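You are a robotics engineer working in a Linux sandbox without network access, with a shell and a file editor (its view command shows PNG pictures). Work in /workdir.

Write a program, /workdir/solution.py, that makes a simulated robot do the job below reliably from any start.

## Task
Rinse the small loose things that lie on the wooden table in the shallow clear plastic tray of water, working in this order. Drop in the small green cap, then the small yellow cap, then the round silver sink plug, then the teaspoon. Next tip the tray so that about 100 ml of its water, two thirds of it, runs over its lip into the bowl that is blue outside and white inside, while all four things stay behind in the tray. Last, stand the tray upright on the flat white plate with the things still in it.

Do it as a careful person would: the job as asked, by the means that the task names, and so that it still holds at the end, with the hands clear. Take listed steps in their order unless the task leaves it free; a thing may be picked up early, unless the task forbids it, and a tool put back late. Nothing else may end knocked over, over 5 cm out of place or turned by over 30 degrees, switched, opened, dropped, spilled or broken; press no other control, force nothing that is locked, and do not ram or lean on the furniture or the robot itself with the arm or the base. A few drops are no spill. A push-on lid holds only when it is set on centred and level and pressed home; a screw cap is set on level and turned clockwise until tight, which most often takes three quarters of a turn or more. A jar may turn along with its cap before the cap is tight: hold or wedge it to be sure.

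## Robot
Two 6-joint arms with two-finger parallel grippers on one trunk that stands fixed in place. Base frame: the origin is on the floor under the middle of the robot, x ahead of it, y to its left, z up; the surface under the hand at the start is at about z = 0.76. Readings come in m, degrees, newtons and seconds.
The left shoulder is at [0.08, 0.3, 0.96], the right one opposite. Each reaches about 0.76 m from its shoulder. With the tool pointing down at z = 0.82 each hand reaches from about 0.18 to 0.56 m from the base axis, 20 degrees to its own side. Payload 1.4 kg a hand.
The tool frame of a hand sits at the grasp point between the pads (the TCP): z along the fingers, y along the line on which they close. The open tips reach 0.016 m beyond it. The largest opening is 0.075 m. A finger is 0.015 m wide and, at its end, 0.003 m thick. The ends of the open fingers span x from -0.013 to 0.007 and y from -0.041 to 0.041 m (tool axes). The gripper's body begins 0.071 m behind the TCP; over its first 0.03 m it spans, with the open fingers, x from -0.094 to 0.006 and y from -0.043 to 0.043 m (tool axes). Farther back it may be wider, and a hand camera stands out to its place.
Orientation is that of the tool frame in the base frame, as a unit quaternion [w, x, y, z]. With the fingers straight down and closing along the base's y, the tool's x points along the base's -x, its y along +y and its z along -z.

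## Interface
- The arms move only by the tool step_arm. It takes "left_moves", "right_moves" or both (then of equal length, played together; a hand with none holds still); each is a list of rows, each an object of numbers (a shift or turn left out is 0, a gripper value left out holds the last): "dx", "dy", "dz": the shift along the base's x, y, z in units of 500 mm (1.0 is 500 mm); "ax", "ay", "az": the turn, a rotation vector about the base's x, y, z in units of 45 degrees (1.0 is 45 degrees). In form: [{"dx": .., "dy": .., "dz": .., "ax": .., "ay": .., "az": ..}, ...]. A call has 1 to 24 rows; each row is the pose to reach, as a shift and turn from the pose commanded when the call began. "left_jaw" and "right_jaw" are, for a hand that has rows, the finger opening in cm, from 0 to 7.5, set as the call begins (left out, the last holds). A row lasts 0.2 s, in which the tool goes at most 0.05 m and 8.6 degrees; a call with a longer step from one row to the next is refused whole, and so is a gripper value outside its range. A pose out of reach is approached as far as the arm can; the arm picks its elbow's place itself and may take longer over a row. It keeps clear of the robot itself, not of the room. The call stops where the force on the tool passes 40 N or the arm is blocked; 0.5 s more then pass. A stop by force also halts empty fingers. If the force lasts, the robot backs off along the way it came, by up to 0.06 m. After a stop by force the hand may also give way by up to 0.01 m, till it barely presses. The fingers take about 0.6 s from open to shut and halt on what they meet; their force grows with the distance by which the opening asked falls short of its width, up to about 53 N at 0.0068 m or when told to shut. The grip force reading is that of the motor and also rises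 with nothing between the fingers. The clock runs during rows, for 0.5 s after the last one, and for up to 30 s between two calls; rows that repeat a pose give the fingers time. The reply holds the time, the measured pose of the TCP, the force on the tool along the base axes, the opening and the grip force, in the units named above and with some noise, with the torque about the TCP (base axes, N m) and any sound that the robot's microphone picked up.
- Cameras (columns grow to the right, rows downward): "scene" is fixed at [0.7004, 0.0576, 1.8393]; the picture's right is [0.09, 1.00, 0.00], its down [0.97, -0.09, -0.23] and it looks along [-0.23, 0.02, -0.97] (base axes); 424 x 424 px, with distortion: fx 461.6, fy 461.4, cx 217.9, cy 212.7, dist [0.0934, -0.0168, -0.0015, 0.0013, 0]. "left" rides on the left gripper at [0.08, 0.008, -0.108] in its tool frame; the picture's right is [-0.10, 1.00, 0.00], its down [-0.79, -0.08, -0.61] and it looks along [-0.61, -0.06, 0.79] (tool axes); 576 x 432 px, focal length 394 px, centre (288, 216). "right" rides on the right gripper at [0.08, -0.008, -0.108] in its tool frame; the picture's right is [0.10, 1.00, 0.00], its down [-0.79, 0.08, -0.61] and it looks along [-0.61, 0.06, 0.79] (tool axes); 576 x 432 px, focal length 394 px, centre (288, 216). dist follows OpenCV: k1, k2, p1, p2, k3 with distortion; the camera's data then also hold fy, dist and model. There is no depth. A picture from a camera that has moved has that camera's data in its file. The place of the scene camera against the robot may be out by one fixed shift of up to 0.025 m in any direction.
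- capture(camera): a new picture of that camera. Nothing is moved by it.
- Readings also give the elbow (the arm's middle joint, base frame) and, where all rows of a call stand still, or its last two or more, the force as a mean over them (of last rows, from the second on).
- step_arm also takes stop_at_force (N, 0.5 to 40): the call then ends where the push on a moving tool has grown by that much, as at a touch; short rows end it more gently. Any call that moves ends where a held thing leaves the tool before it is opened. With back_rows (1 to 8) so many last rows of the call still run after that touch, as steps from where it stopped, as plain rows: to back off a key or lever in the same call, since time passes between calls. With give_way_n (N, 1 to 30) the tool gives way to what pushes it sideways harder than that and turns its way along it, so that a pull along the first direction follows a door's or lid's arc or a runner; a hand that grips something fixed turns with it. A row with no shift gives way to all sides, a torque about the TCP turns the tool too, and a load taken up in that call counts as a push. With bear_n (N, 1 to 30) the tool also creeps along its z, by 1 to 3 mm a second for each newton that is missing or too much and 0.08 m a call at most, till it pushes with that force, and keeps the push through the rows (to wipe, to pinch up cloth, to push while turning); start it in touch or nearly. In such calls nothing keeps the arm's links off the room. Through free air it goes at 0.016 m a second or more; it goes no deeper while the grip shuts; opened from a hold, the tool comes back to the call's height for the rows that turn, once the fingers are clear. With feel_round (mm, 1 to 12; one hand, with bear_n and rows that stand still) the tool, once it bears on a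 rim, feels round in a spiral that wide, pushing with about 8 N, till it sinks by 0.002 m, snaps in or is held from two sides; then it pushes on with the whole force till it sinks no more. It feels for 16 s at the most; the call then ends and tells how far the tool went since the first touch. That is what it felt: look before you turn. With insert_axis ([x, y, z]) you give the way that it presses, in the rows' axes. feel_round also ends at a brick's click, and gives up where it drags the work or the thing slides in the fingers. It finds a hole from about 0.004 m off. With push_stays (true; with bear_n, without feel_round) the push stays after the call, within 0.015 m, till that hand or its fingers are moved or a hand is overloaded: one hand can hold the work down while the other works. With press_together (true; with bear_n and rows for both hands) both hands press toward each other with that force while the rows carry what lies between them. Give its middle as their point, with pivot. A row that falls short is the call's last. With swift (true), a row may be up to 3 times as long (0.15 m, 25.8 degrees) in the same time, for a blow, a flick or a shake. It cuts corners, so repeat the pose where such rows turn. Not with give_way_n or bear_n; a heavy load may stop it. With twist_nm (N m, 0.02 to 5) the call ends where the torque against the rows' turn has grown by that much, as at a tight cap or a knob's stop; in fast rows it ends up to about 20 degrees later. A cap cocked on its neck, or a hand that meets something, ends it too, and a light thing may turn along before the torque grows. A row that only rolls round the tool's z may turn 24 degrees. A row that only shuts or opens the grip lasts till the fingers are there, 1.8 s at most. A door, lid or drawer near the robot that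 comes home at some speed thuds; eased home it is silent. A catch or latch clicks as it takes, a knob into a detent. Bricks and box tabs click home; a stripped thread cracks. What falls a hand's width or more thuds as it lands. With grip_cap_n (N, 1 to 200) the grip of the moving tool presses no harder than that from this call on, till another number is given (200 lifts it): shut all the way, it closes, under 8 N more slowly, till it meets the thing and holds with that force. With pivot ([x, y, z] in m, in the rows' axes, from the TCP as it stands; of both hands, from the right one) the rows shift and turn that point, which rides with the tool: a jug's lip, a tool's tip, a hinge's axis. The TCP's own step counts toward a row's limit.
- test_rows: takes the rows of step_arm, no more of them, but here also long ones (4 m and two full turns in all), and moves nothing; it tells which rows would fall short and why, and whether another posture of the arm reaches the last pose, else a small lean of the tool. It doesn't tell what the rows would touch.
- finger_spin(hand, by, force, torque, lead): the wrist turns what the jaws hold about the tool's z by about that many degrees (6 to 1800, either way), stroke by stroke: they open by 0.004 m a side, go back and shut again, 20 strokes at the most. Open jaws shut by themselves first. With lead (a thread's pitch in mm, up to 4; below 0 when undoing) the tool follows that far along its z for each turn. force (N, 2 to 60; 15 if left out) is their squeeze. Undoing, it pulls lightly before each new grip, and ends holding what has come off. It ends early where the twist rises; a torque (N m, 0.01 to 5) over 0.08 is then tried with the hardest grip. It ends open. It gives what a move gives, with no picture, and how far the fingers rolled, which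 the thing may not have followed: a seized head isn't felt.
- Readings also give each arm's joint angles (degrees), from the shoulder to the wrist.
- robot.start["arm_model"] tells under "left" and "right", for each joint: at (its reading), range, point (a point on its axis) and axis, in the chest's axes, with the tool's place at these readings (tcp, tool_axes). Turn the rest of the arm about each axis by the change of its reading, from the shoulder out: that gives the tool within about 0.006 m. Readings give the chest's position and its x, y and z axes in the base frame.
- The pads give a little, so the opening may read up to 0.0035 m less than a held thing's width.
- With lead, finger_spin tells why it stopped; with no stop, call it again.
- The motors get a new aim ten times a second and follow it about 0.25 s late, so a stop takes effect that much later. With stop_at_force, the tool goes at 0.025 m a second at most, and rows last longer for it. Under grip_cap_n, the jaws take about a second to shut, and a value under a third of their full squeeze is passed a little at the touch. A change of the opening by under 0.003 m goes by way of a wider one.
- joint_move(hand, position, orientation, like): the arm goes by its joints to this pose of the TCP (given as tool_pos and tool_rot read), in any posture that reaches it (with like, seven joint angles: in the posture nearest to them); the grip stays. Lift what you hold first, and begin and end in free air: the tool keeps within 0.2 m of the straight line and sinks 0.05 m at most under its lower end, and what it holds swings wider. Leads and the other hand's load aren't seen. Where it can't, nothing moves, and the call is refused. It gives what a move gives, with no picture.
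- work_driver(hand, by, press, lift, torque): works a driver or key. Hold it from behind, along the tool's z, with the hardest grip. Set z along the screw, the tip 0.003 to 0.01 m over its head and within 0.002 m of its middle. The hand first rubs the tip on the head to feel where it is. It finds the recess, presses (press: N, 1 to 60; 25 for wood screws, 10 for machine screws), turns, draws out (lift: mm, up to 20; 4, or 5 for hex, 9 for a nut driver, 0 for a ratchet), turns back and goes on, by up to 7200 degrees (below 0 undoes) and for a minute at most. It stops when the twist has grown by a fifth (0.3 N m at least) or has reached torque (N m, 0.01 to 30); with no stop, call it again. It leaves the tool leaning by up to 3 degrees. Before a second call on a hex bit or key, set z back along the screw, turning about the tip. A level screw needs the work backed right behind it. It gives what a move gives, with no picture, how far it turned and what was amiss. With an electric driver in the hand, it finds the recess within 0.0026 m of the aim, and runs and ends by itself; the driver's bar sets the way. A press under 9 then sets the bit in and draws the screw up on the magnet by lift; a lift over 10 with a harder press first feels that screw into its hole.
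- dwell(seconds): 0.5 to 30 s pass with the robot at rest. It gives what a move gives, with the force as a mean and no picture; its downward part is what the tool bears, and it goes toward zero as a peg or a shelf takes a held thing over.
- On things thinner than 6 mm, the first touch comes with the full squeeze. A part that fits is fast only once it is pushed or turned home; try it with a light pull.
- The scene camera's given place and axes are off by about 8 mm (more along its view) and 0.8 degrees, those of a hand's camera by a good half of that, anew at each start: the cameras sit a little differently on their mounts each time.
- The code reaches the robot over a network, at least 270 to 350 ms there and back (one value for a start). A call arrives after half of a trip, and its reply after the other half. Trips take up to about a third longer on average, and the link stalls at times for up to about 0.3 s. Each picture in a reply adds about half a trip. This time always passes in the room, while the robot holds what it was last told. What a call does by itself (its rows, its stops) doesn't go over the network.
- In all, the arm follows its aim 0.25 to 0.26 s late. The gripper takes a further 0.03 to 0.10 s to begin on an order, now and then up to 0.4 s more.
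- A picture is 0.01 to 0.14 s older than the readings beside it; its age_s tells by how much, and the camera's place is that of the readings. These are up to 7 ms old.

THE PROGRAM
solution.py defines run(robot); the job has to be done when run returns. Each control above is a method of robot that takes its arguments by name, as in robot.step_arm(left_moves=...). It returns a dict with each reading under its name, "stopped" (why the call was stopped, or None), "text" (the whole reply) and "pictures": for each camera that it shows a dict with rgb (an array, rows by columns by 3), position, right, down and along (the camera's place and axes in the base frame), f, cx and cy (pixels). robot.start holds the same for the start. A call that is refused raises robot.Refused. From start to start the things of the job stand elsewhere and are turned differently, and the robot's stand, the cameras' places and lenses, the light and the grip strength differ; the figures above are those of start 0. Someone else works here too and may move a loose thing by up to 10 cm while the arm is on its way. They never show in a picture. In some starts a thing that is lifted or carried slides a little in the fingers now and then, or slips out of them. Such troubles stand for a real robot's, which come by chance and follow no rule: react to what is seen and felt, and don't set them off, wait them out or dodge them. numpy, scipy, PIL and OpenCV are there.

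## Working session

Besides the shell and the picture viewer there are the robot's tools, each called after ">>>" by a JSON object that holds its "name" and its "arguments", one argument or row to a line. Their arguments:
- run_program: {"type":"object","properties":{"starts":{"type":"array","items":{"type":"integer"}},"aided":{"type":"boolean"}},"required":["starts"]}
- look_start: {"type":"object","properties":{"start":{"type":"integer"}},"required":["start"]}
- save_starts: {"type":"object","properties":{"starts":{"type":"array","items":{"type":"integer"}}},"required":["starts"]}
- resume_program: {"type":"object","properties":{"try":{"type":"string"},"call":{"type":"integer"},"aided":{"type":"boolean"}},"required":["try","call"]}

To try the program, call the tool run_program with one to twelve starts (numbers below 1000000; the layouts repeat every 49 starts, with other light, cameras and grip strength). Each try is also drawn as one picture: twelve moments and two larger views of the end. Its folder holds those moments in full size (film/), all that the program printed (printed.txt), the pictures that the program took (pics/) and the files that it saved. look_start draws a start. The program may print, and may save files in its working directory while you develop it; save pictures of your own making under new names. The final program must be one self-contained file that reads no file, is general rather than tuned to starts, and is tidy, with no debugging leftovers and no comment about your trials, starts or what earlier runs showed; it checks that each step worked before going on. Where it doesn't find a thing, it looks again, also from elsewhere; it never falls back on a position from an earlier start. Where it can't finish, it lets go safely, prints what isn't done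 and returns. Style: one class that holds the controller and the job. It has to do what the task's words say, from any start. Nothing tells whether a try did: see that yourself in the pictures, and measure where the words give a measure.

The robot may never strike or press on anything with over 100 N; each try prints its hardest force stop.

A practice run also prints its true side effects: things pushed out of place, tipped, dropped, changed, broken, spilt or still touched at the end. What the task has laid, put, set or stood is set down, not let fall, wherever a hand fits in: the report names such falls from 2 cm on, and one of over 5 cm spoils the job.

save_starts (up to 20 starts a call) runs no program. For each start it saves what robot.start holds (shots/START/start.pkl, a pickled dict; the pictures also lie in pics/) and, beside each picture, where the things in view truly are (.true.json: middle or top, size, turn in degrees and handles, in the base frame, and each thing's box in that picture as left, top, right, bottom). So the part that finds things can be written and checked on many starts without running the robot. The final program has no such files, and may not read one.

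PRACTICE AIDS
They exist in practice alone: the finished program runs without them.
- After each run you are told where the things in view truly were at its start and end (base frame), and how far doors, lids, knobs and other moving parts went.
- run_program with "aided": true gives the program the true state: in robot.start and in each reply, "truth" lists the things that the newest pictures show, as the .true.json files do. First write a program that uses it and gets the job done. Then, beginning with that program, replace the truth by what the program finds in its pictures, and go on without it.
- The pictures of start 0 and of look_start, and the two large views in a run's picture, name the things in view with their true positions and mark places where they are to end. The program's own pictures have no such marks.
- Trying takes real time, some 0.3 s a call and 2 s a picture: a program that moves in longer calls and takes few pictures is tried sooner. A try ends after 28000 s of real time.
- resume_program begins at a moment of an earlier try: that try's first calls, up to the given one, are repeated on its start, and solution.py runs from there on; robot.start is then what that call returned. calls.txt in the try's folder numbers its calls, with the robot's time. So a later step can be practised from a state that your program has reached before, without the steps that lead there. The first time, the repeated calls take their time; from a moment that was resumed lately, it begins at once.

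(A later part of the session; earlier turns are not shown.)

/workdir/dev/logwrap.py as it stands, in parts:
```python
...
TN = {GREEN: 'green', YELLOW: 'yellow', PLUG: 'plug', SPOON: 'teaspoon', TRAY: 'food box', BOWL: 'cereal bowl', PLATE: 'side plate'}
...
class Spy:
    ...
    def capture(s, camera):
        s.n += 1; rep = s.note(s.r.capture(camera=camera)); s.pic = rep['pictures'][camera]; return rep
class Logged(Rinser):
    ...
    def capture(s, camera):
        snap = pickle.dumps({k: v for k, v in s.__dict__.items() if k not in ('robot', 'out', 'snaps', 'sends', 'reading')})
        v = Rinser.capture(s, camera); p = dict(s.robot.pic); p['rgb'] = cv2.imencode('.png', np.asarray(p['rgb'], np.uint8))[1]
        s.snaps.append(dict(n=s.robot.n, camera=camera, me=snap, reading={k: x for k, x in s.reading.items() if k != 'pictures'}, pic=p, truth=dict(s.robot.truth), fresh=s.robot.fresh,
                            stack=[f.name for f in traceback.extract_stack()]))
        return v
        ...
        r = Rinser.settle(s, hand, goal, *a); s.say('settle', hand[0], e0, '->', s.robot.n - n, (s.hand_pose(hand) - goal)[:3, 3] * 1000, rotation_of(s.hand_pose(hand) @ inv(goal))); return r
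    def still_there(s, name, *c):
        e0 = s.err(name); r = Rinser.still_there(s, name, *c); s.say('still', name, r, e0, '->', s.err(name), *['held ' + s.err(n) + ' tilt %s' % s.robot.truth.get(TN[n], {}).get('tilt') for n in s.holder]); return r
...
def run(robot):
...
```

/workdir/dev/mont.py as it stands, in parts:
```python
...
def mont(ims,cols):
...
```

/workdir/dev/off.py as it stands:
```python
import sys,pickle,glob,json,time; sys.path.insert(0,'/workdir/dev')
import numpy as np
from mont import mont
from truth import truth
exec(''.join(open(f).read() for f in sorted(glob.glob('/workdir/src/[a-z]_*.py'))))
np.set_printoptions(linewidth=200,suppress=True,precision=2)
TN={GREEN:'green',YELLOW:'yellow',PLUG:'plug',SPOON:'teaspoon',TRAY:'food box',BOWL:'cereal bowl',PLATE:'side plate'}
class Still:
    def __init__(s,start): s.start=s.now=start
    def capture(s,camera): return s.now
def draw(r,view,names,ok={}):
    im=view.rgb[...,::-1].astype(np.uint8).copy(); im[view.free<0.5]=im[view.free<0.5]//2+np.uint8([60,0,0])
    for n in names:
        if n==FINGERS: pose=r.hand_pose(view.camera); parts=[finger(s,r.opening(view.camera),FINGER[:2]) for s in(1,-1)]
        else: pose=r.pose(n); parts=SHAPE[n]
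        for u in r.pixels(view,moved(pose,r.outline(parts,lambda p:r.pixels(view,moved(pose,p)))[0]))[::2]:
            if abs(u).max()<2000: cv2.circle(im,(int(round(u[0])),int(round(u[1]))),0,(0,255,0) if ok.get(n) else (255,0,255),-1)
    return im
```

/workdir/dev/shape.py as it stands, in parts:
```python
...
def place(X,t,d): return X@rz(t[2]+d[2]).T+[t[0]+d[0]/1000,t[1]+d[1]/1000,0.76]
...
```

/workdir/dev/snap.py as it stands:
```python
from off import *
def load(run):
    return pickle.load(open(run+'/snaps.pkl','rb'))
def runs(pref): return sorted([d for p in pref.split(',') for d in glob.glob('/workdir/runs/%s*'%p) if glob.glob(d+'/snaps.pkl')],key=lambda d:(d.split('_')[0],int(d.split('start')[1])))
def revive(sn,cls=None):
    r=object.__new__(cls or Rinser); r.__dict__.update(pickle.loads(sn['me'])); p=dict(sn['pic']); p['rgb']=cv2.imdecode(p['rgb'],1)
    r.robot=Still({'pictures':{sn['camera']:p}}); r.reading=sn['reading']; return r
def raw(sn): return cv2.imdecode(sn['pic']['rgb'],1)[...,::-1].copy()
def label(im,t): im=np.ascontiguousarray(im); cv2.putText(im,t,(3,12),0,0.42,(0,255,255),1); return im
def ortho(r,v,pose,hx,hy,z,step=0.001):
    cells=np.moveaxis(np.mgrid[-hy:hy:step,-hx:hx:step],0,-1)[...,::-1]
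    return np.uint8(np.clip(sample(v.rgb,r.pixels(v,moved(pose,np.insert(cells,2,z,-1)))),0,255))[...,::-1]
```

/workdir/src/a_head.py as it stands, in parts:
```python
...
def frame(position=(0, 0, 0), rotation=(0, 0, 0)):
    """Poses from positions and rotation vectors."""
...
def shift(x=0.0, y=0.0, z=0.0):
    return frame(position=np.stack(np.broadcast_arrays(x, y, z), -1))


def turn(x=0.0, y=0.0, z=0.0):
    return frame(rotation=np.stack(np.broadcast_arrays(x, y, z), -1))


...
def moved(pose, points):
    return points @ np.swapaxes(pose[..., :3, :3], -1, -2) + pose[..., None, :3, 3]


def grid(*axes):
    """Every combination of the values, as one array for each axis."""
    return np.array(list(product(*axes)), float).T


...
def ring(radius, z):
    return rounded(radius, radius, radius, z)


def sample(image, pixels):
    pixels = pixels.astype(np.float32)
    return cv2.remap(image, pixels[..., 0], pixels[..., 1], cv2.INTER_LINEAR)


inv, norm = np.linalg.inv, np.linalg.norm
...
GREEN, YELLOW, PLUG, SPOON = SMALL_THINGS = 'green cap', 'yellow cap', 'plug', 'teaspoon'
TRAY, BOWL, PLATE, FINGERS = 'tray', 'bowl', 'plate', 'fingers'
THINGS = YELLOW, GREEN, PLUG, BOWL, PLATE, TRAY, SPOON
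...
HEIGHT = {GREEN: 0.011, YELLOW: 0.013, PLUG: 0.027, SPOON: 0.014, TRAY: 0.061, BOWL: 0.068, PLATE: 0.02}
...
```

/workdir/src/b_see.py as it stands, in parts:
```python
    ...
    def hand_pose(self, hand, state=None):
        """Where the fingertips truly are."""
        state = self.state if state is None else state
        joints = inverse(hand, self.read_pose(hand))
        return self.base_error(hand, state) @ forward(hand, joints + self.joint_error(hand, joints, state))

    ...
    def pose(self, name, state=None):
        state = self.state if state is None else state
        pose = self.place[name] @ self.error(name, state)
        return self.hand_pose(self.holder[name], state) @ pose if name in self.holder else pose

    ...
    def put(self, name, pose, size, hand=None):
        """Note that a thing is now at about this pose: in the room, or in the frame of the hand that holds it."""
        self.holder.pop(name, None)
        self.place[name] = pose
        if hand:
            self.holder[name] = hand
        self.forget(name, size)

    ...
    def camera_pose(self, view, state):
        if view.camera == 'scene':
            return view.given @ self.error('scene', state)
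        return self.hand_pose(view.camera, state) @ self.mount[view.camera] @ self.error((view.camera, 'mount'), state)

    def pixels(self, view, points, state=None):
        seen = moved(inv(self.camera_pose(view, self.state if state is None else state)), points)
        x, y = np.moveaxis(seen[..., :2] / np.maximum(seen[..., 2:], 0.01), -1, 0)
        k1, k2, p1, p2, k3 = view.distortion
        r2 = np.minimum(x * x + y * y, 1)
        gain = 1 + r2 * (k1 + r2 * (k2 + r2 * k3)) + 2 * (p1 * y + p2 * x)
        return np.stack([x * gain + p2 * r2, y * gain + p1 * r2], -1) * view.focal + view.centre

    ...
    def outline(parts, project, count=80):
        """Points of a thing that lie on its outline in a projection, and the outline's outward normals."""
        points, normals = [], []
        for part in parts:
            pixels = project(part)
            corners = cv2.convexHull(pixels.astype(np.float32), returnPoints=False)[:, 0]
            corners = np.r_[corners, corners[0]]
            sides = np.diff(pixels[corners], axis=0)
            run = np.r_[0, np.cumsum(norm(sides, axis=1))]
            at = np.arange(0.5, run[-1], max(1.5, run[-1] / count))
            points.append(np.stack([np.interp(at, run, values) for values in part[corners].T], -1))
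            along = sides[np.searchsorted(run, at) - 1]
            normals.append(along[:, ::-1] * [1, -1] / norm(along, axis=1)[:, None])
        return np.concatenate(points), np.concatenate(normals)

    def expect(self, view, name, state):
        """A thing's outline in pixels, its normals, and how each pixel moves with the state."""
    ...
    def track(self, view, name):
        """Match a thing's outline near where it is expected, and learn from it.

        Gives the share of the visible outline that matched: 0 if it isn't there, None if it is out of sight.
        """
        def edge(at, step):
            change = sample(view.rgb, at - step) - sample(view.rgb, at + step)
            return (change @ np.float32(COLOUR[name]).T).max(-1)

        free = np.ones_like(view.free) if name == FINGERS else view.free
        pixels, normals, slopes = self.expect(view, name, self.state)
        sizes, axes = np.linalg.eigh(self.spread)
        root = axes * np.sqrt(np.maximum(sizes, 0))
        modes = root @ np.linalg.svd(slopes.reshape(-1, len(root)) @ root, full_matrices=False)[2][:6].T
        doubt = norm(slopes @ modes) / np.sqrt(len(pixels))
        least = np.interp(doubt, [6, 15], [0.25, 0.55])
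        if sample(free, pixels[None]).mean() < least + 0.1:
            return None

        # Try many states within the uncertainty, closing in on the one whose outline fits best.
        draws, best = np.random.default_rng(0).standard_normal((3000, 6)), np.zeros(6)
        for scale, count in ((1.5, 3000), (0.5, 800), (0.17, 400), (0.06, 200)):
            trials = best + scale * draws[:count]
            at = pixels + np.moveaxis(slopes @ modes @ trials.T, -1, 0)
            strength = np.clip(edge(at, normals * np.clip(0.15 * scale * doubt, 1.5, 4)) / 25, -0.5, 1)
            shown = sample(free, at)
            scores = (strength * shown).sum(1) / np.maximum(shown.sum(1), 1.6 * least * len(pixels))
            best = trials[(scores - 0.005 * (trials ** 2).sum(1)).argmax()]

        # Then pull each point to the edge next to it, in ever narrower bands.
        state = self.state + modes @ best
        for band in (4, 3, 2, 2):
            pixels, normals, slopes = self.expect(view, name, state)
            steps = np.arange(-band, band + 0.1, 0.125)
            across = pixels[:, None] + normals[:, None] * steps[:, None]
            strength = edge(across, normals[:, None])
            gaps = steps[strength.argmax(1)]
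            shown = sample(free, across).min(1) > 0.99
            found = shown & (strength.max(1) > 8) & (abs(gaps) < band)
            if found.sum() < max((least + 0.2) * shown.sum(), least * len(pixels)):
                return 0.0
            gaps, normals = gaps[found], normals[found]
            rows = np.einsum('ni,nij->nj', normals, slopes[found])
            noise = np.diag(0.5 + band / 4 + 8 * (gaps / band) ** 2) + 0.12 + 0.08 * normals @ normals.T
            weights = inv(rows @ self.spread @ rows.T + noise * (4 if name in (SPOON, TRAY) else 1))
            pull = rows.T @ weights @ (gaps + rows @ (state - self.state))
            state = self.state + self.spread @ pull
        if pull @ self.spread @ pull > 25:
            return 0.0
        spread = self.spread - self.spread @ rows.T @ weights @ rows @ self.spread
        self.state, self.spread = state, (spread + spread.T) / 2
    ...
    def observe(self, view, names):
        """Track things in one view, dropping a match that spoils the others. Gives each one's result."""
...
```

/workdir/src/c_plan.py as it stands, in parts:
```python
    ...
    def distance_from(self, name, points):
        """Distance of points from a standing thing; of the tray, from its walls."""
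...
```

View /workdir/dev/m.png

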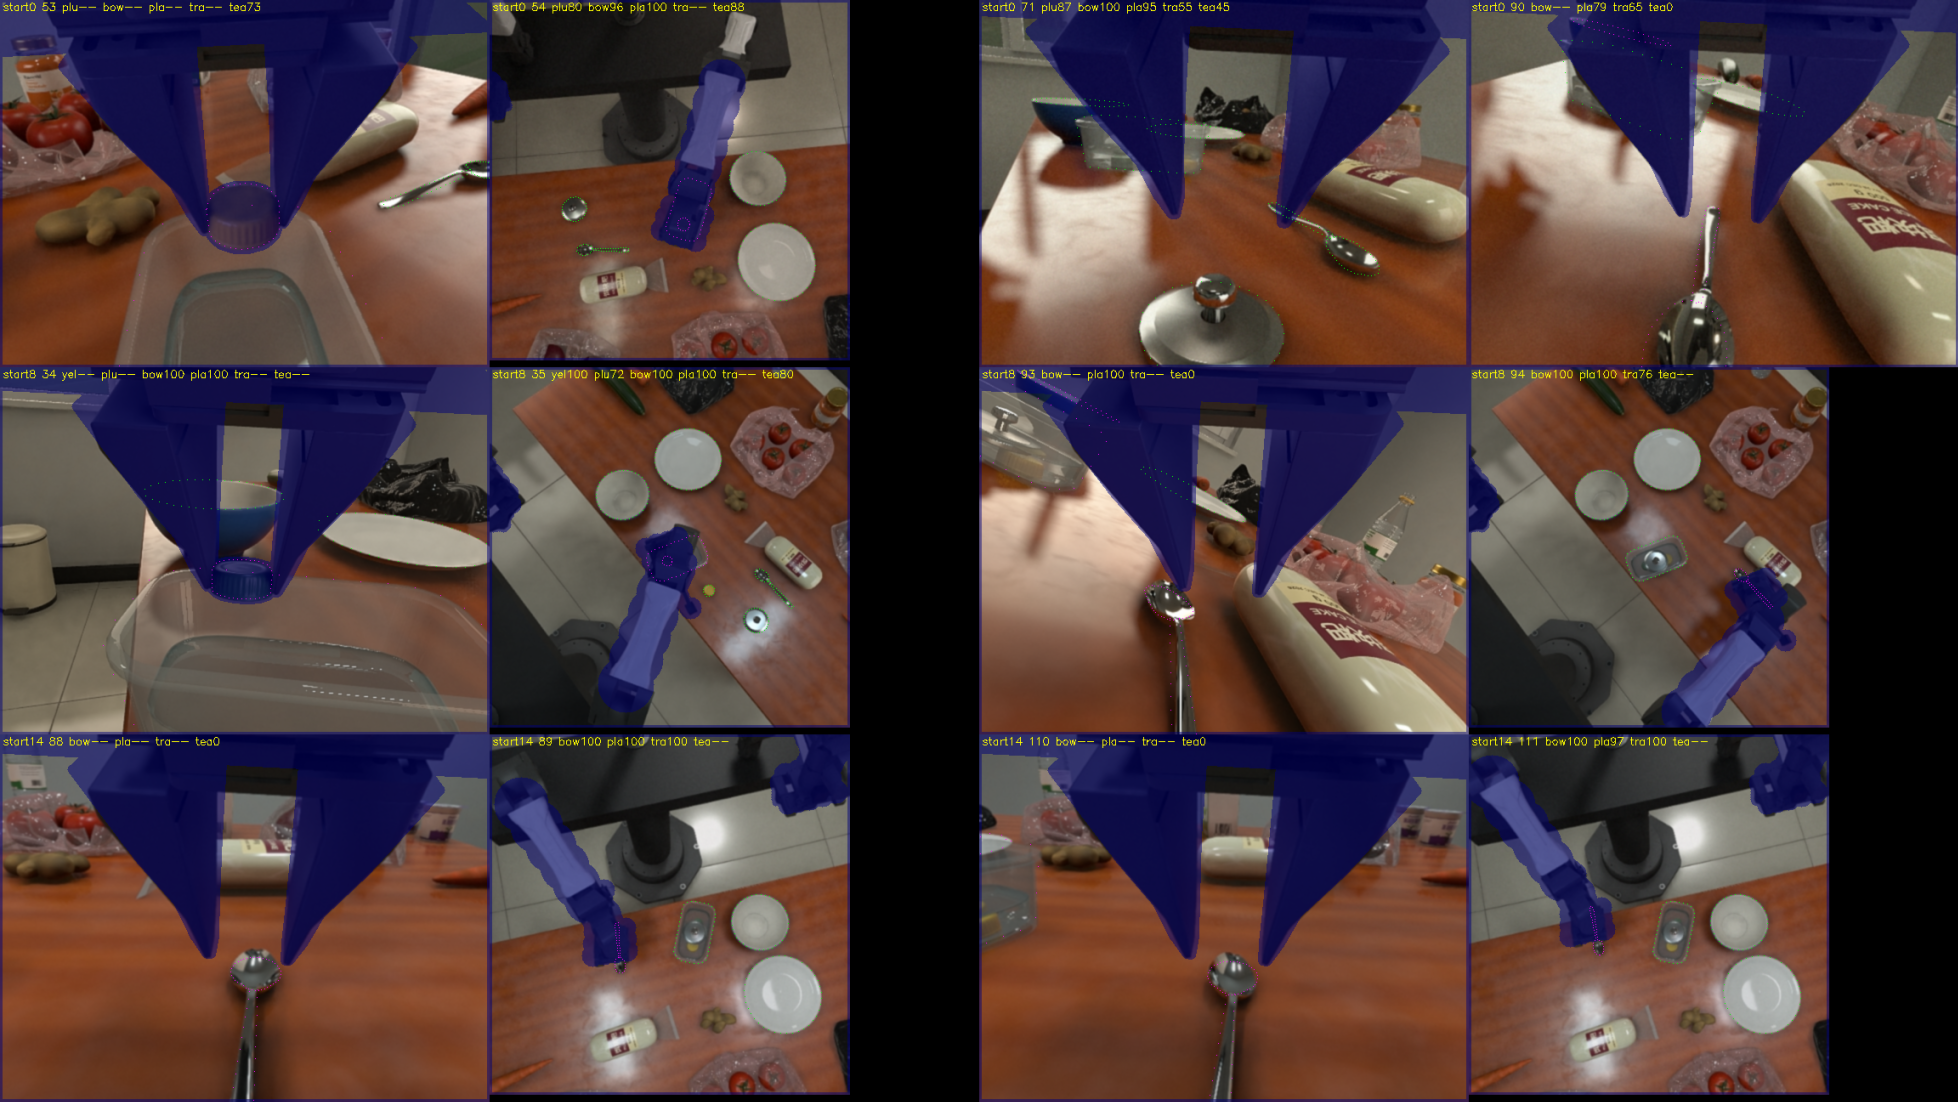

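```bash
cd /workdir; sed -n '/^ 85/,/^134/p' runs/013_start14/out.txt | grep -v '   tray'; grep -h "still" runs/013_*/out.txt | grep -v "tray\|bowl\|plate" | cut -c11-; grep -h shut runs/013_*/out.txt | cut -c16- | tr '\n' ';'
```

```text
 85 165.0 look scene bow99 pla98 tra99 tea98
 85 165.0 GRIP teaspoon right q [19. 42. 97. 15. 13. 20.] real 205
 88 170.8 look right bow-- pla-- tra-- teaXX
 89 170.8 look scene bow99 pla99 tra99 tea--
 89 170.8 still teaspoon False [-7.9  7.4  0. ] y0 -> [-7.9  7.4  0. ] y0
 89 170.8 HITCH RuntimeError('the teaspoon has been moved')
 93 178.6 look scene bow99 pla99 tra98 tea99
 93 178.6 GRIP teaspoon right q [19. 42. 97. 15. 13. 20.] real 218
 96 184.3 look right bow-- pla-- tra-- teaXX
 97 184.3 look scene bow99 pla98 tra99 tea--
 97 184.3 still teaspoon True [-8.2  7.4  0. ] y0 -> [-8.1  7.5  0. ] y0
 98 187.7 settle r [ 5.   2.2 39.3] -> 1 [ 0.4 -0.1 -0.5] [-0.  -0.4 -0.2]
 99 190.5 shut 0.0051 30.4
100 192.9 HITCH RuntimeError('the teaspoon slipped out of the fingers')
107 201.8   search teaspoon 0.67 [ 458. -160.]
107 201.8 look scene bow99 pla98 tra98 tea97
107 201.8 GRIP teaspoon right q [ 21.  34. 112.   8.  11.  17.] real 243
110 209.6 look right bow-- pla-- tra-- teaXX
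111 209.6 look scene bow99 pla97 tra99 tea--
111 209.6 still teaspoon False [-7.9  7.1  0. ] y-0 -> [-7.9  7.1  0. ] y-0
111 209.6 HITCH RuntimeError('the teaspoon has been moved')
115 217.2 look scene bow99 pla99 tra99 tea97
115 217.2 GRIP teaspoon right q [ 21.  34. 112.   8.  11.  17.] real 256
118 222.8 look right bow-- pla-- tra-- teaXX
119 222.8 look scene bow99 pla98 tra99 tea--
119 222.8 still teaspoon True [-7.9  7.   0. ] y-0 -> [-7.8  7.1  0. ] y-0
120 226.1 settle r [ 6.1  3.  39.8] -> 1 [-0.9 -0.5 -0.6] [-0.1 -0.1 -0.1]
121 228.7 shut 0.0051 30.4
126 237.1 look right bow-- pla73 tra--
127 237.1 look scene bow99 pla98 traXX
127 237.1 still tray True [-8.1  7.7  0.5] y1 -> [-8.1  7.8  0.5] y1 held [-10.7   8.7  -0.1] y-2 tilt 36
128 240.0 settle r [-0.7  1.4 17.3] -> 1 [-0.3  1.1  0.1] [ 0.2  0.1 -0.2]
129 241.6 settle r [-0.3  1.1 22.1] -> 1 [-0.3  0.4 -0.9] [ 0.2  0.  -0. ]
136 251.7 look scene bow99 pla98 tra98
136 251.7 GRIP tray left q [-26.  37.  96.  33.  27.  86.] real 295
139 259.6 look left bow-- pla-- tra--
140 259.6 look scene bow99 pla99 tra99
140 259.6 still tray True [-8.1  7.7  0.5] y1 -> [-8.2  7.8  0.5] y1
141 262.7 settle l [ 2.7 -1.  39.7] -> 1 [-0.3 -0.1 -0.4] [ 0.  -0.1 -0.3]
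143 266.6 shut 0.0069 50.1
148 281.4 look scene bow99 pla99
148 281.4 still bowl True [-9.8  8.   0. ] -> [-9.9  8.1  0. ] held [-11.2   8.    3.2] y1 tilt 2
150 286.0 pitch 30.3 roll -0.2 lip [  0.8  -2.9 122.4] open 0.0066 real 379
152 291.1 pitch 43.7 roll 0.2 lip [  1.1   0.2 118.2] open 0.0066 real 434
154 296.2 pitch 57.5 roll 0.9 lip [  1.7  -1.5 118.1] open 0.0066 real 476
160 312.4 look scene bow99 pla90
160 312.4 still plate True [-9.1 10.2  0. ] -> [-8.8 10.5  0. ] held [-8.8 12.   1.6] y1 tilt 5
161 314.6 settle l [-4.7  1.2 19.7] -> 1 [ 1.  -0.1  4.5] [ 0.1 -0.2 -0.4]
170 329.0 END real 567
175 339.4 settle l [-0.9  0.7 30.7] -> 3 [-0.8 -0.2 -1.1] [-0.1  0.2 -0.2]
177 343.1 shut 0.0066 50.2
still green cap True [ 2.4 -1.6  0.5] -> [ 1.3 -0.7  0.5]
still yellow cap True [ 2.4 -1.9  0.5] -> [ 2.2 -1.5  0.5]
still plug True [ 3.2 -1.5  0.5] -> [ 5.7 -0.4  0.5]
still teaspoon False [ 3.6 -1.7  0. ] y-0 -> [ 3.7 -1.8  0. ] y-0
still teaspoon True [ 3.7 -1.9  0. ] y-0 -> [ 3.8 -2.5  0. ] y-0
still green cap True [-8.2  8.4  0.5] -> [-9.8 10.   0.5]
still yellow cap True [-8.4  7.4  0.5] -> [-8.   8.6  0.5]
still plug True [-5.9  7.8  0.5] -> [-4.3  8.5  0.5]
still teaspoon False [-7.9  7.4  0. ] y0 -> [-7.9  7.4  0. ] y0
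still teaspoon True [-8.2  7.4  0. ] y0 -> [-8.1  7.5  0. ] y0
still teaspoon False [-7.9  7.1  0. ] y-0 -> [-7.9  7.1  0. ] y-0
still teaspoon True [-7.9  7.   0. ] y-0 -> [-7.8  7.1  0. ] y-0
still green cap True [0.2 0.2 0.5] -> [-2.6  1.   0.5]
still yellow cap True [-1.2 -0.9  0.5] -> [ 1.8 -5.8  0.5]
still plug False [ 1.3 -1.6  0.5] -> [ 1.7 92.3  0.5]
still plug True [ 2.4 -2.3  0.5] -> [ 2.6 -2.4  0.5]
still teaspoon True [ 1.1 -0.5  0. ] y0 -> [ 1.  -1.5  0. ] y-0
still green cap True [-11.   -3.6   0.5] -> [-12.   -1.8   0.5]
still yellow cap True [-10.7  -2.7   0.5] -> [-10.8  -2.2   0.5]
still plug True [-12.1  -1.3   0.5] -> [-10.5  -1.1   0.5]
still teaspoon True [-12.5  -3.2   0. ] y0 -> [-10.7  -4.    0. ] y0
still green cap True [-0.1  2.8  0.5] -> [-2.6  3.5  0.5]
still yellow cap True [-0.3  2.4  0.5] -> [-0.3  2.7  0.5]
still plug True [-0.2  1.5  0.5] -> [0.9 1.6 0.5]
still teaspoon False [-0.1  2.5  0. ] y1 -> [-0.2  2.5  0. ] y1
still teaspoon True [-0.5  2.3  0. ] y1 -> [-0.5  2.3  0. ] y1
still green cap True [-2.5  1.2  0.5] -> [-4.7  1.1  0.5]
still yellow cap True [-2.9  0.3  0.5] -> [-3.  -0.4  0.5]
still plug True [-2.2 -0.4  0.5] -> [-2.1 -0.3  0.5]
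still teaspoon True [-1.2 -2.   0. ] y1 -> [-1.1 -2.4  0. ] y0
0.0264 16.0;0.0307 15.5;0.0194 20.5;0.005 32.6;0.0067 53.5;0.0065 53.5;0.0264 19.0;0.0306 19.3;0.0192 24.0;0.0051 30.4;0.0051 30.4;0.0069 50.1;0.0066 50.2;0.0262 17.1;0.0306 16.7;0.02 23.0;0.0048 31.8;0.0069 59.1;0.0264 16.8;0.0308 16.2;0.0198 21.1;0.0048 33.3;0.0066 53.6;0.0062 54.2;0.0264 16.8;0.031 17.2;0.0195 21.3;0.002 29.4;0.0066 57.0;0.0073 23.4;0.0265 16.0;0.0307 18.1;0.0199 21.2;0.005 29.9;0.0067 55.8;0.0069 55.8;
```

```bash
cd /workdir/dev; cat > v3.py <<'E'
from snap import *
ims=[]
for d in runs(sys.argv[1]):
    S,_=load(d); row=[]
    for sn in S:
        if 'tip' in sn['stack']:
            r=revive(sn); v=r.capture(sn['camera'])
            if sn['camera']=='scene':
                v.rgb[v.free<0.5]*=[0.8,0.8,1.1]
                row.append(label(ortho(r,v,frame(r.pose(BOWL)[:3,3]),0.1,0.085,0.025,0.0008),d[-7:]+' %d'%sn['n']))
            else: row.append(cv2.resize(draw(r,v,[TRAY])[::-1,::-1],None,fx=.5,fy=.5))
    for sn in S:
        if 'release' in sn['stack']: row.append(cv2.resize(raw(sn)[::-1,::-1],None,fx=.5,fy=.5))
    ims+=(row+[np.zeros((9,9,3),np.uint8)]*7)[:7]
cv2.imwrite('m.png',mont(ims,7))
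E
python3 v3.py 013
```

```text
(no output)
```

View /workdir/dev/m.png

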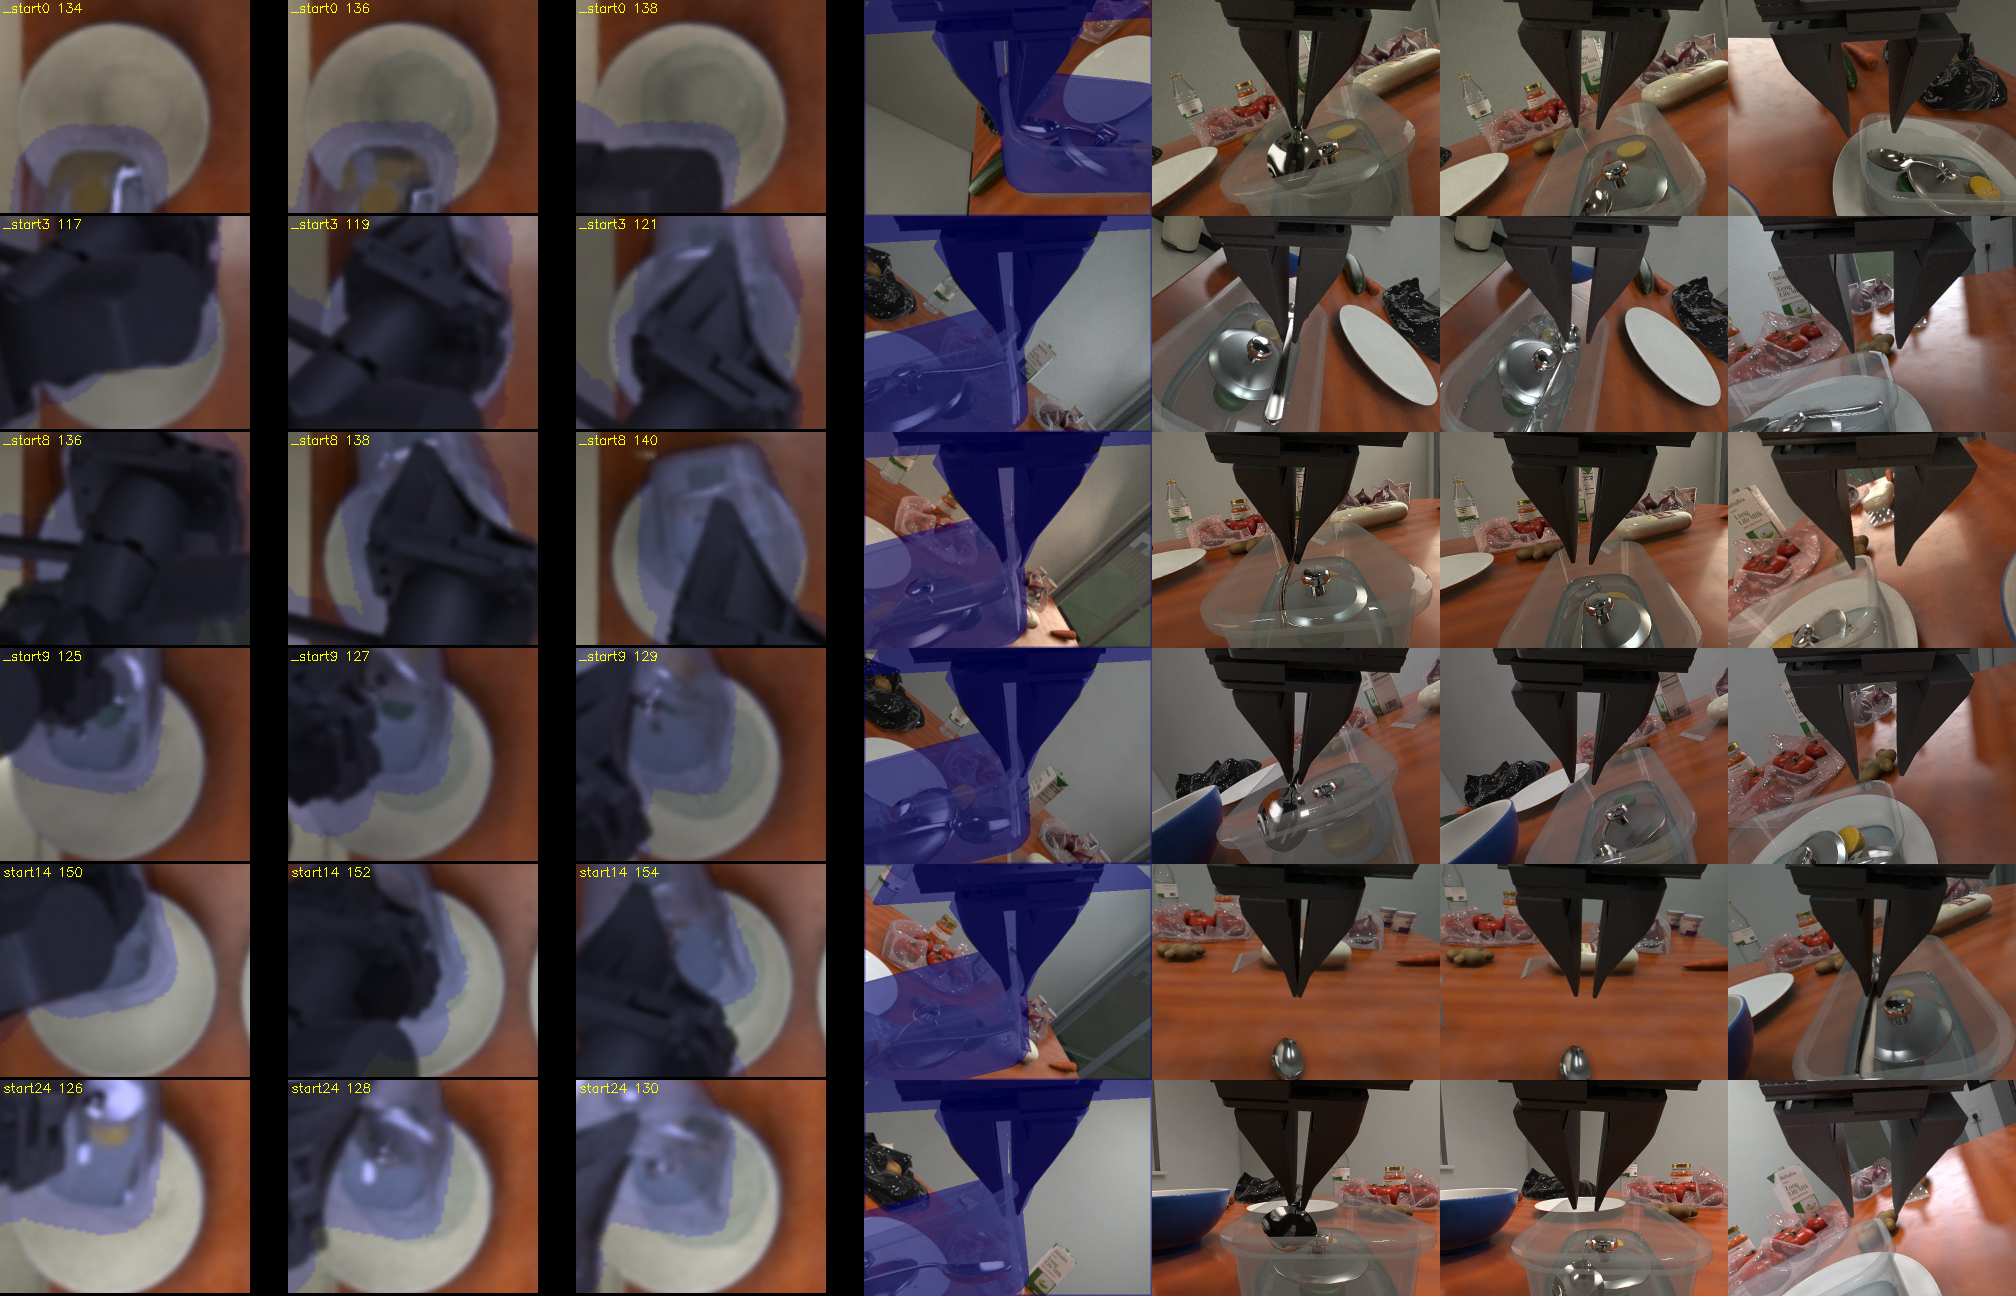

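```bash
cd /workdir/dev; cat > t_vol.py <<'E'
from snap import *
x,y,z=np.mgrid[-0.08:0.08:0.0007,-0.045:0.045:0.0007,0.00435:0.061:0.0007]
hx=0.0695+0.115*(z-0.004); hy=0.0305+0.16*(z-0.004); c=0.016+0.12*(z-0.004)
ins=np.hypot(np.maximum(abs(x)-hx+c,0),np.maximum(abs(y)-hy+c,0))<c
for lip in(0.061,0.063):
  print([(a,round(150-(ins&((z-lip)*np.cos(np.radians(a))-(x-0.076)*np.sin(np.radians(a))<0)).sum()*0.07**3)) for a in(30,33,36,40,44,47,49,51,53,55,57,60,65)])
for d in runs(sys.argv[1]):
    S,_=load(d); o=d[-7:]; prev=None; seen={}
    for sn in S:
        if sn['camera']=='scene' and 'find' in sn['stack'] and 'get_bearings' not in sn['stack']:
            r=revive(sn); v=r.capture('scene'); P=r.pose(TRAY)
            if prev is not None and P[:3,0]@P0[:3,0]<0: P=P@turn(z=180)
            P0=P; im=ortho(r,v,P,0.068,0.03,0.02,0.002).astype(float)
            if prev is not None: e=norm(im-prev,axis=-1); o+=' | %d: %.3f %.3f %.3f'%(len(r.in_tray),(e>15).mean(),(e>25).mean(),(e>40).mean())
            prev=im
    print(o)
    for sn in [x for x in S if x['stack'][-2]=='run'][-1:]+[x for x in S if 'tip' in x['stack'] and x['camera']=='scene'][1:2]:
        r=revive(sn); v=r.capture('scene'); R,Z=grid(np.arange(0.025,0.065,0.0002),np.arange(0.005,0.04,0.001)); c=ring(1,0)
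        def at(dr): return r.pixels(v,moved(r.pose(BOWL),c*(R+dr)[:,None,None]+Z[:,None,None]*[0,0,1]))
        f=sample(v.free,at(0)); e=((sample(v.rgb,at(0.002))-sample(v.rgb,at(-0.002)))[...,0]*f).sum(1)/np.maximum(f.sum(1),20); k=e.argmax()
        print('     r %.4f z %.3f e %.1f free %.2f'%(R[k],Z[k],e[k],f[k].mean()), 'second %.1f'%e[abs(R-R[k])>0.007].max())
E
python3 t_vol.py 013
```

```text
[(30, -18), (33, 3), (36, 21), (40, 41), (44, 58), (47, 69), (49, 76), (51, 82), (53, 88), (55, 94), (57, 99), (60, 107), (65, 118)]
[(30, -31), (33, -9), (36, 10), (40, 32), (44, 50), (47, 62), (49, 69), (51, 76), (53, 82), (55, 88), (57, 94), (60, 103), (65, 115)]
_start0 | 1: 0.109 0.061 0.001 | 2: 0.100 0.084 0.066 | 3: 0.436 0.349 0.264 | 3: 0.000 0.000 0.000 | 4: 0.478 0.400 0.322
     r 0.0528 z 0.025 e 27.4 free 1.00 second 3.7
     r 0.0452 z 0.027 e 10.6 free 0.66 second 5.5
_start3 | 1: 0.126 0.050 0.000 | 2: 0.115 0.075 0.045 | 3: 0.367 0.293 0.256 | 4: 0.439 0.289 0.146
     r 0.0534 z 0.025 e 22.3 free 1.00 second 3.1
     r 0.0250 z 0.005 e 0.0 free 0.00 second 0.0
_start8 | 1: 0.139 0.088 0.014 | 2: 0.117 0.091 0.056 | 3: 0.433 0.344 0.252 | 3: 0.000 0.000 0.000 | 4: 0.608 0.494 0.362
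     r 0.0536 z 0.028 e 21.4 free 1.00 second 6.3
     r 0.0632 z 0.039 e 1.2 free 0.19 second 0.5
_start9 | 1: 0.100 0.065 0.015 | 2: 0.119 0.087 0.067 | 3: 0.446 0.378 0.339 | 4: 0.557 0.467 0.365
     r 0.0536 z 0.026 e 25.4 free 1.00 second 5.1
     r 0.0462 z 0.024 e 13.2 free 0.50 second 5.4
start14 | 1: 0.121 0.075 0.001 | 2: 0.117 0.095 0.078 | 3: 0.400 0.255 0.172 | 3: 0.000 0.000 0.000 | 3: 0.000 0.000 0.000 | 3: 0.000 0.000 0.000 | 4: 0.397 0.268 0.158
     r 0.0536 z 0.025 e 23.2 free 1.00 second 2.7
     r 0.0458 z 0.022 e 11.8 free 0.28 second 0.4
start24 | 1: 0.140 0.086 0.053 | 2: 0.136 0.103 0.087 | 2: 0.001 0.000 0.000 | 3: 0.519 0.369 0.203 | 4: 0.332 0.217 0.150
     r 0.0544 z 0.028 e 26.0 free 1.00 second 6.4
     r 0.0478 z 0.019 e 17.0 free 0.46 second 6.3
```

```bash
cd /workdir; python3 - <<'E'
s=open('src/b_see.py').read()
s=s.replace("max(1.5, run[-1] / count))","np.clip(6, run[-1] / (4 * count), max(1.5, run[-1] / count)))")
s=s.replace('''        free = np.ones_like(view.free) if name == FINGERS else view.free
        pixels, normals, slopes = self.expect(view, name, self.state)
''','''        free, grain = np.ones_like(view.free), 1.0
        if name != FINGERS:
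            distance = norm((self.camera_pose(view, self.state) - self.pose(name))[:3, 3])
            free, grain = view.free, max(1.0, 0.0008 * view.focal[0] / distance)
        pixels, normals, slopes = self.expect(view, name, self.state)
        whole = min(len(pixels), 120)
''')
s=s.replace("np.sqrt(len(pixels))\n","np.sqrt(len(pixels)) / grain\n")
s=s.replace("if sample(free, pixels[None]).mean() < least + 0.1:","if sample(free, pixels[None]).sum() < (least + 0.1) * whole:")
s=s.replace("edge(at, normals * np.clip","edge(at, grain * normals * np.clip")
s=s.replace("1.6 * least * len(pixels))","1.6 * least * whole)")
s=s.replace("normals[:, None] * steps[:, None]\n            strength = edge(across, normals[:, None])","grain * normals[:, None] * steps[:, None]\n            strength = edge(across, grain ** 0.5 * normals[:, None])")
s=s.replace("least * len(pixels)):","least * whole):")
s=s.replace("normals, slopes[found])","normals, slopes[found]) / grain")
open('src/b_see.py','w').write(s)
E
cd dev; cat > t_still.py <<'E'
from snap import *
def err(r,sn,n): return (moved(r.pose(n),np.array([[0,0,HEIGHT[n]/2]]))[0]-sn['truth'][TN[n]]['centre'])*1000
rng=np.random.default_rng(0)
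for d in runs(sys.argv[1]):
    S,_=load(d); o=d[-7:]
    for sn in S:
        if 'still_there' in sn['stack'] and sn['camera']!='scene':
            r=revive(sn); h=sn['camera']; v=r.capture(h); names=[n for n in THINGS if n in r.place and n not in r.holder]
            n=min(names,key=lambda n:r.distance_from(n,r.hand_pose(h)[None,:3,3])[0]) if not r.holder else TRAY
            rel=lambda: (r.pose(n)-r.hand_pose(h))[:3,3]*1000
            a=rel(); keep=r.state.copy(),r.spread.copy(),r.place[n]; ok=r.observe(v,names); b=rel(); f=[]
            for k in range(3):
                r.state,r.spread=keep[0].copy(),keep[1].copy(); an=rng.uniform(0,6.28); r.place[n]=shift(0.025*np.cos(an),0.025*np.sin(an))@keep[2]; f.append(r.track(v,n) or 0)
            o+=' | %s%s %s f%d d%.0f'%(n[:3],'*' if r.holder else '','--' if ok[n] is None else '%d'%(100*ok[n]),100*max(f),norm(b-a))
    sn=[x for x in S if x['stack'][-2]=='run'][-1]; r=revive(sn); v=r.capture('scene'); r.put(TRAY,r.last_hold[1]@r.last_hold[2],[.005,.005,0,0,0,3]); o+=' final %s'%r.track(v,TRAY)
    print(o)
E
python3 t_still.py 013
```

```text
_start0 | gre 100 f100 d4 | tra* 84 f0 d5 | yel 100 f0 d1 | tra* 100 f0 d3 | tra* 100 f78 d3 | plu 90 f0 d3 | tra* 77 f0 d2 | tea 87 f77 d5 | tea 86 f0 d6 | tra* -- f0 d0 | tra 98 f0 d1 final 0.525
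_start3 | gre 100 f0 d3 | tra* 83 f0 d4 | yel 97 f0 d2 | tra* 93 f0 d2 | tra* 0 f0 d1 | plu 95 f0 d2 | tra* 91 f72 d3 | tea 78 f72 d2 | tra* 100 f83 d1 | tra 85 f80 d2 final 0.625
_start8 | gre 100 f100 d3 | tra* 87 f69 d5 | tra* 87 f83 d1 | yel 100 f0 d1 | tra* 83 f0 d2 | plu 85 f0 d2 | tra* 91 f0 d1 | tea 87 f71 d2 | tea 80 f78 d2 | tra* 94 f70 d2 | tra 79 f0 d2 final 0.475
_start9 | gre 100 f97 d2 | tra* 100 f0 d2 | tra* 100 f92 d2 | yel 98 f0 d1 | tra* 61 f0 d2 | plu 83 f0 d3 | tra* 85 f0 d4 | tea 78 f57 d2 | tra* -- f0 d2 | tra 79 f0 d1 final 0.0
start14 | gre 100 f93 d3 | tra* 90 f79 d2 | yel 100 f0 d1 | tra* 80 f0 d1 | tra* 87 f0 d1 | plu 98 f0 d2 | tra* 97 f0 d1 | tea 87 f63 d1 | tea 88 f77 d1 | tea 68 f0 d1 | tea 69 f55 d1 | tra* 100 f79 d1 | tra 86 f83 d2 final 0.875
start24 | gre 100 f0 d4 | tra* 69 f0 d4 | yel 95 f55 d5 | tra* 93 f73 d1 | plu 0 f0 d1 | plu 89 f0 d2 | tra* -- f0 d0 | tea 91 f0 d4 | tra* -- f0 d1 | tra 85 f0 d1 final 0.7
```

```bash
cd /workdir/dev; cat > v4.py <<'E'
from snap import *
ims=[]
for d in runs(sys.argv[1])[:6]:
    S,_=load(d); row={}
    for sn in S:
        if 'still_there' in sn['stack'] and sn['camera']!='scene':
            r=revive(sn); h=sn['camera']; v=r.capture(h); names=[n for n in THINGS if n in r.place and n not in r.holder]
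            if r.holder:
                n=list(r.holder)[0]
                if n not in(GREEN,PLUG): continue
            else: n=min(names,key=lambda n:r.distance_from(n,r.hand_pose(h)[None,:3,3])[0])
            if n in(TRAY,SPOON): continue
            def out(): return r.expect(v,n,r.state)[0]
            a=out(); ok=r.observe(v,names); b=out(); c=(b.min(0)+b.max(0))/2; k=230/np.ptp(b,axis=0).max()
            M=np.array([[-k,0,160+k*c[0]],[0,-k,110+k*c[1]]]); im=cv2.warpAffine(raw(sn),M,(320,220),flags=cv2.INTER_CUBIC)
            for pts,col in((a,(255,0,255)),(b,(255,255,0))):
                for u in pts@M[:,:2].T+M[:,2]: cv2.circle(im,(int(u[0]),int(u[1])),1,col,-1)
            row[n,bool(r.holder)]=im
    ims+=list(row.values())
cv2.imwrite('m.png',mont(ims,5))
E
python3 v4.py 013
```

```text
(no output)
```

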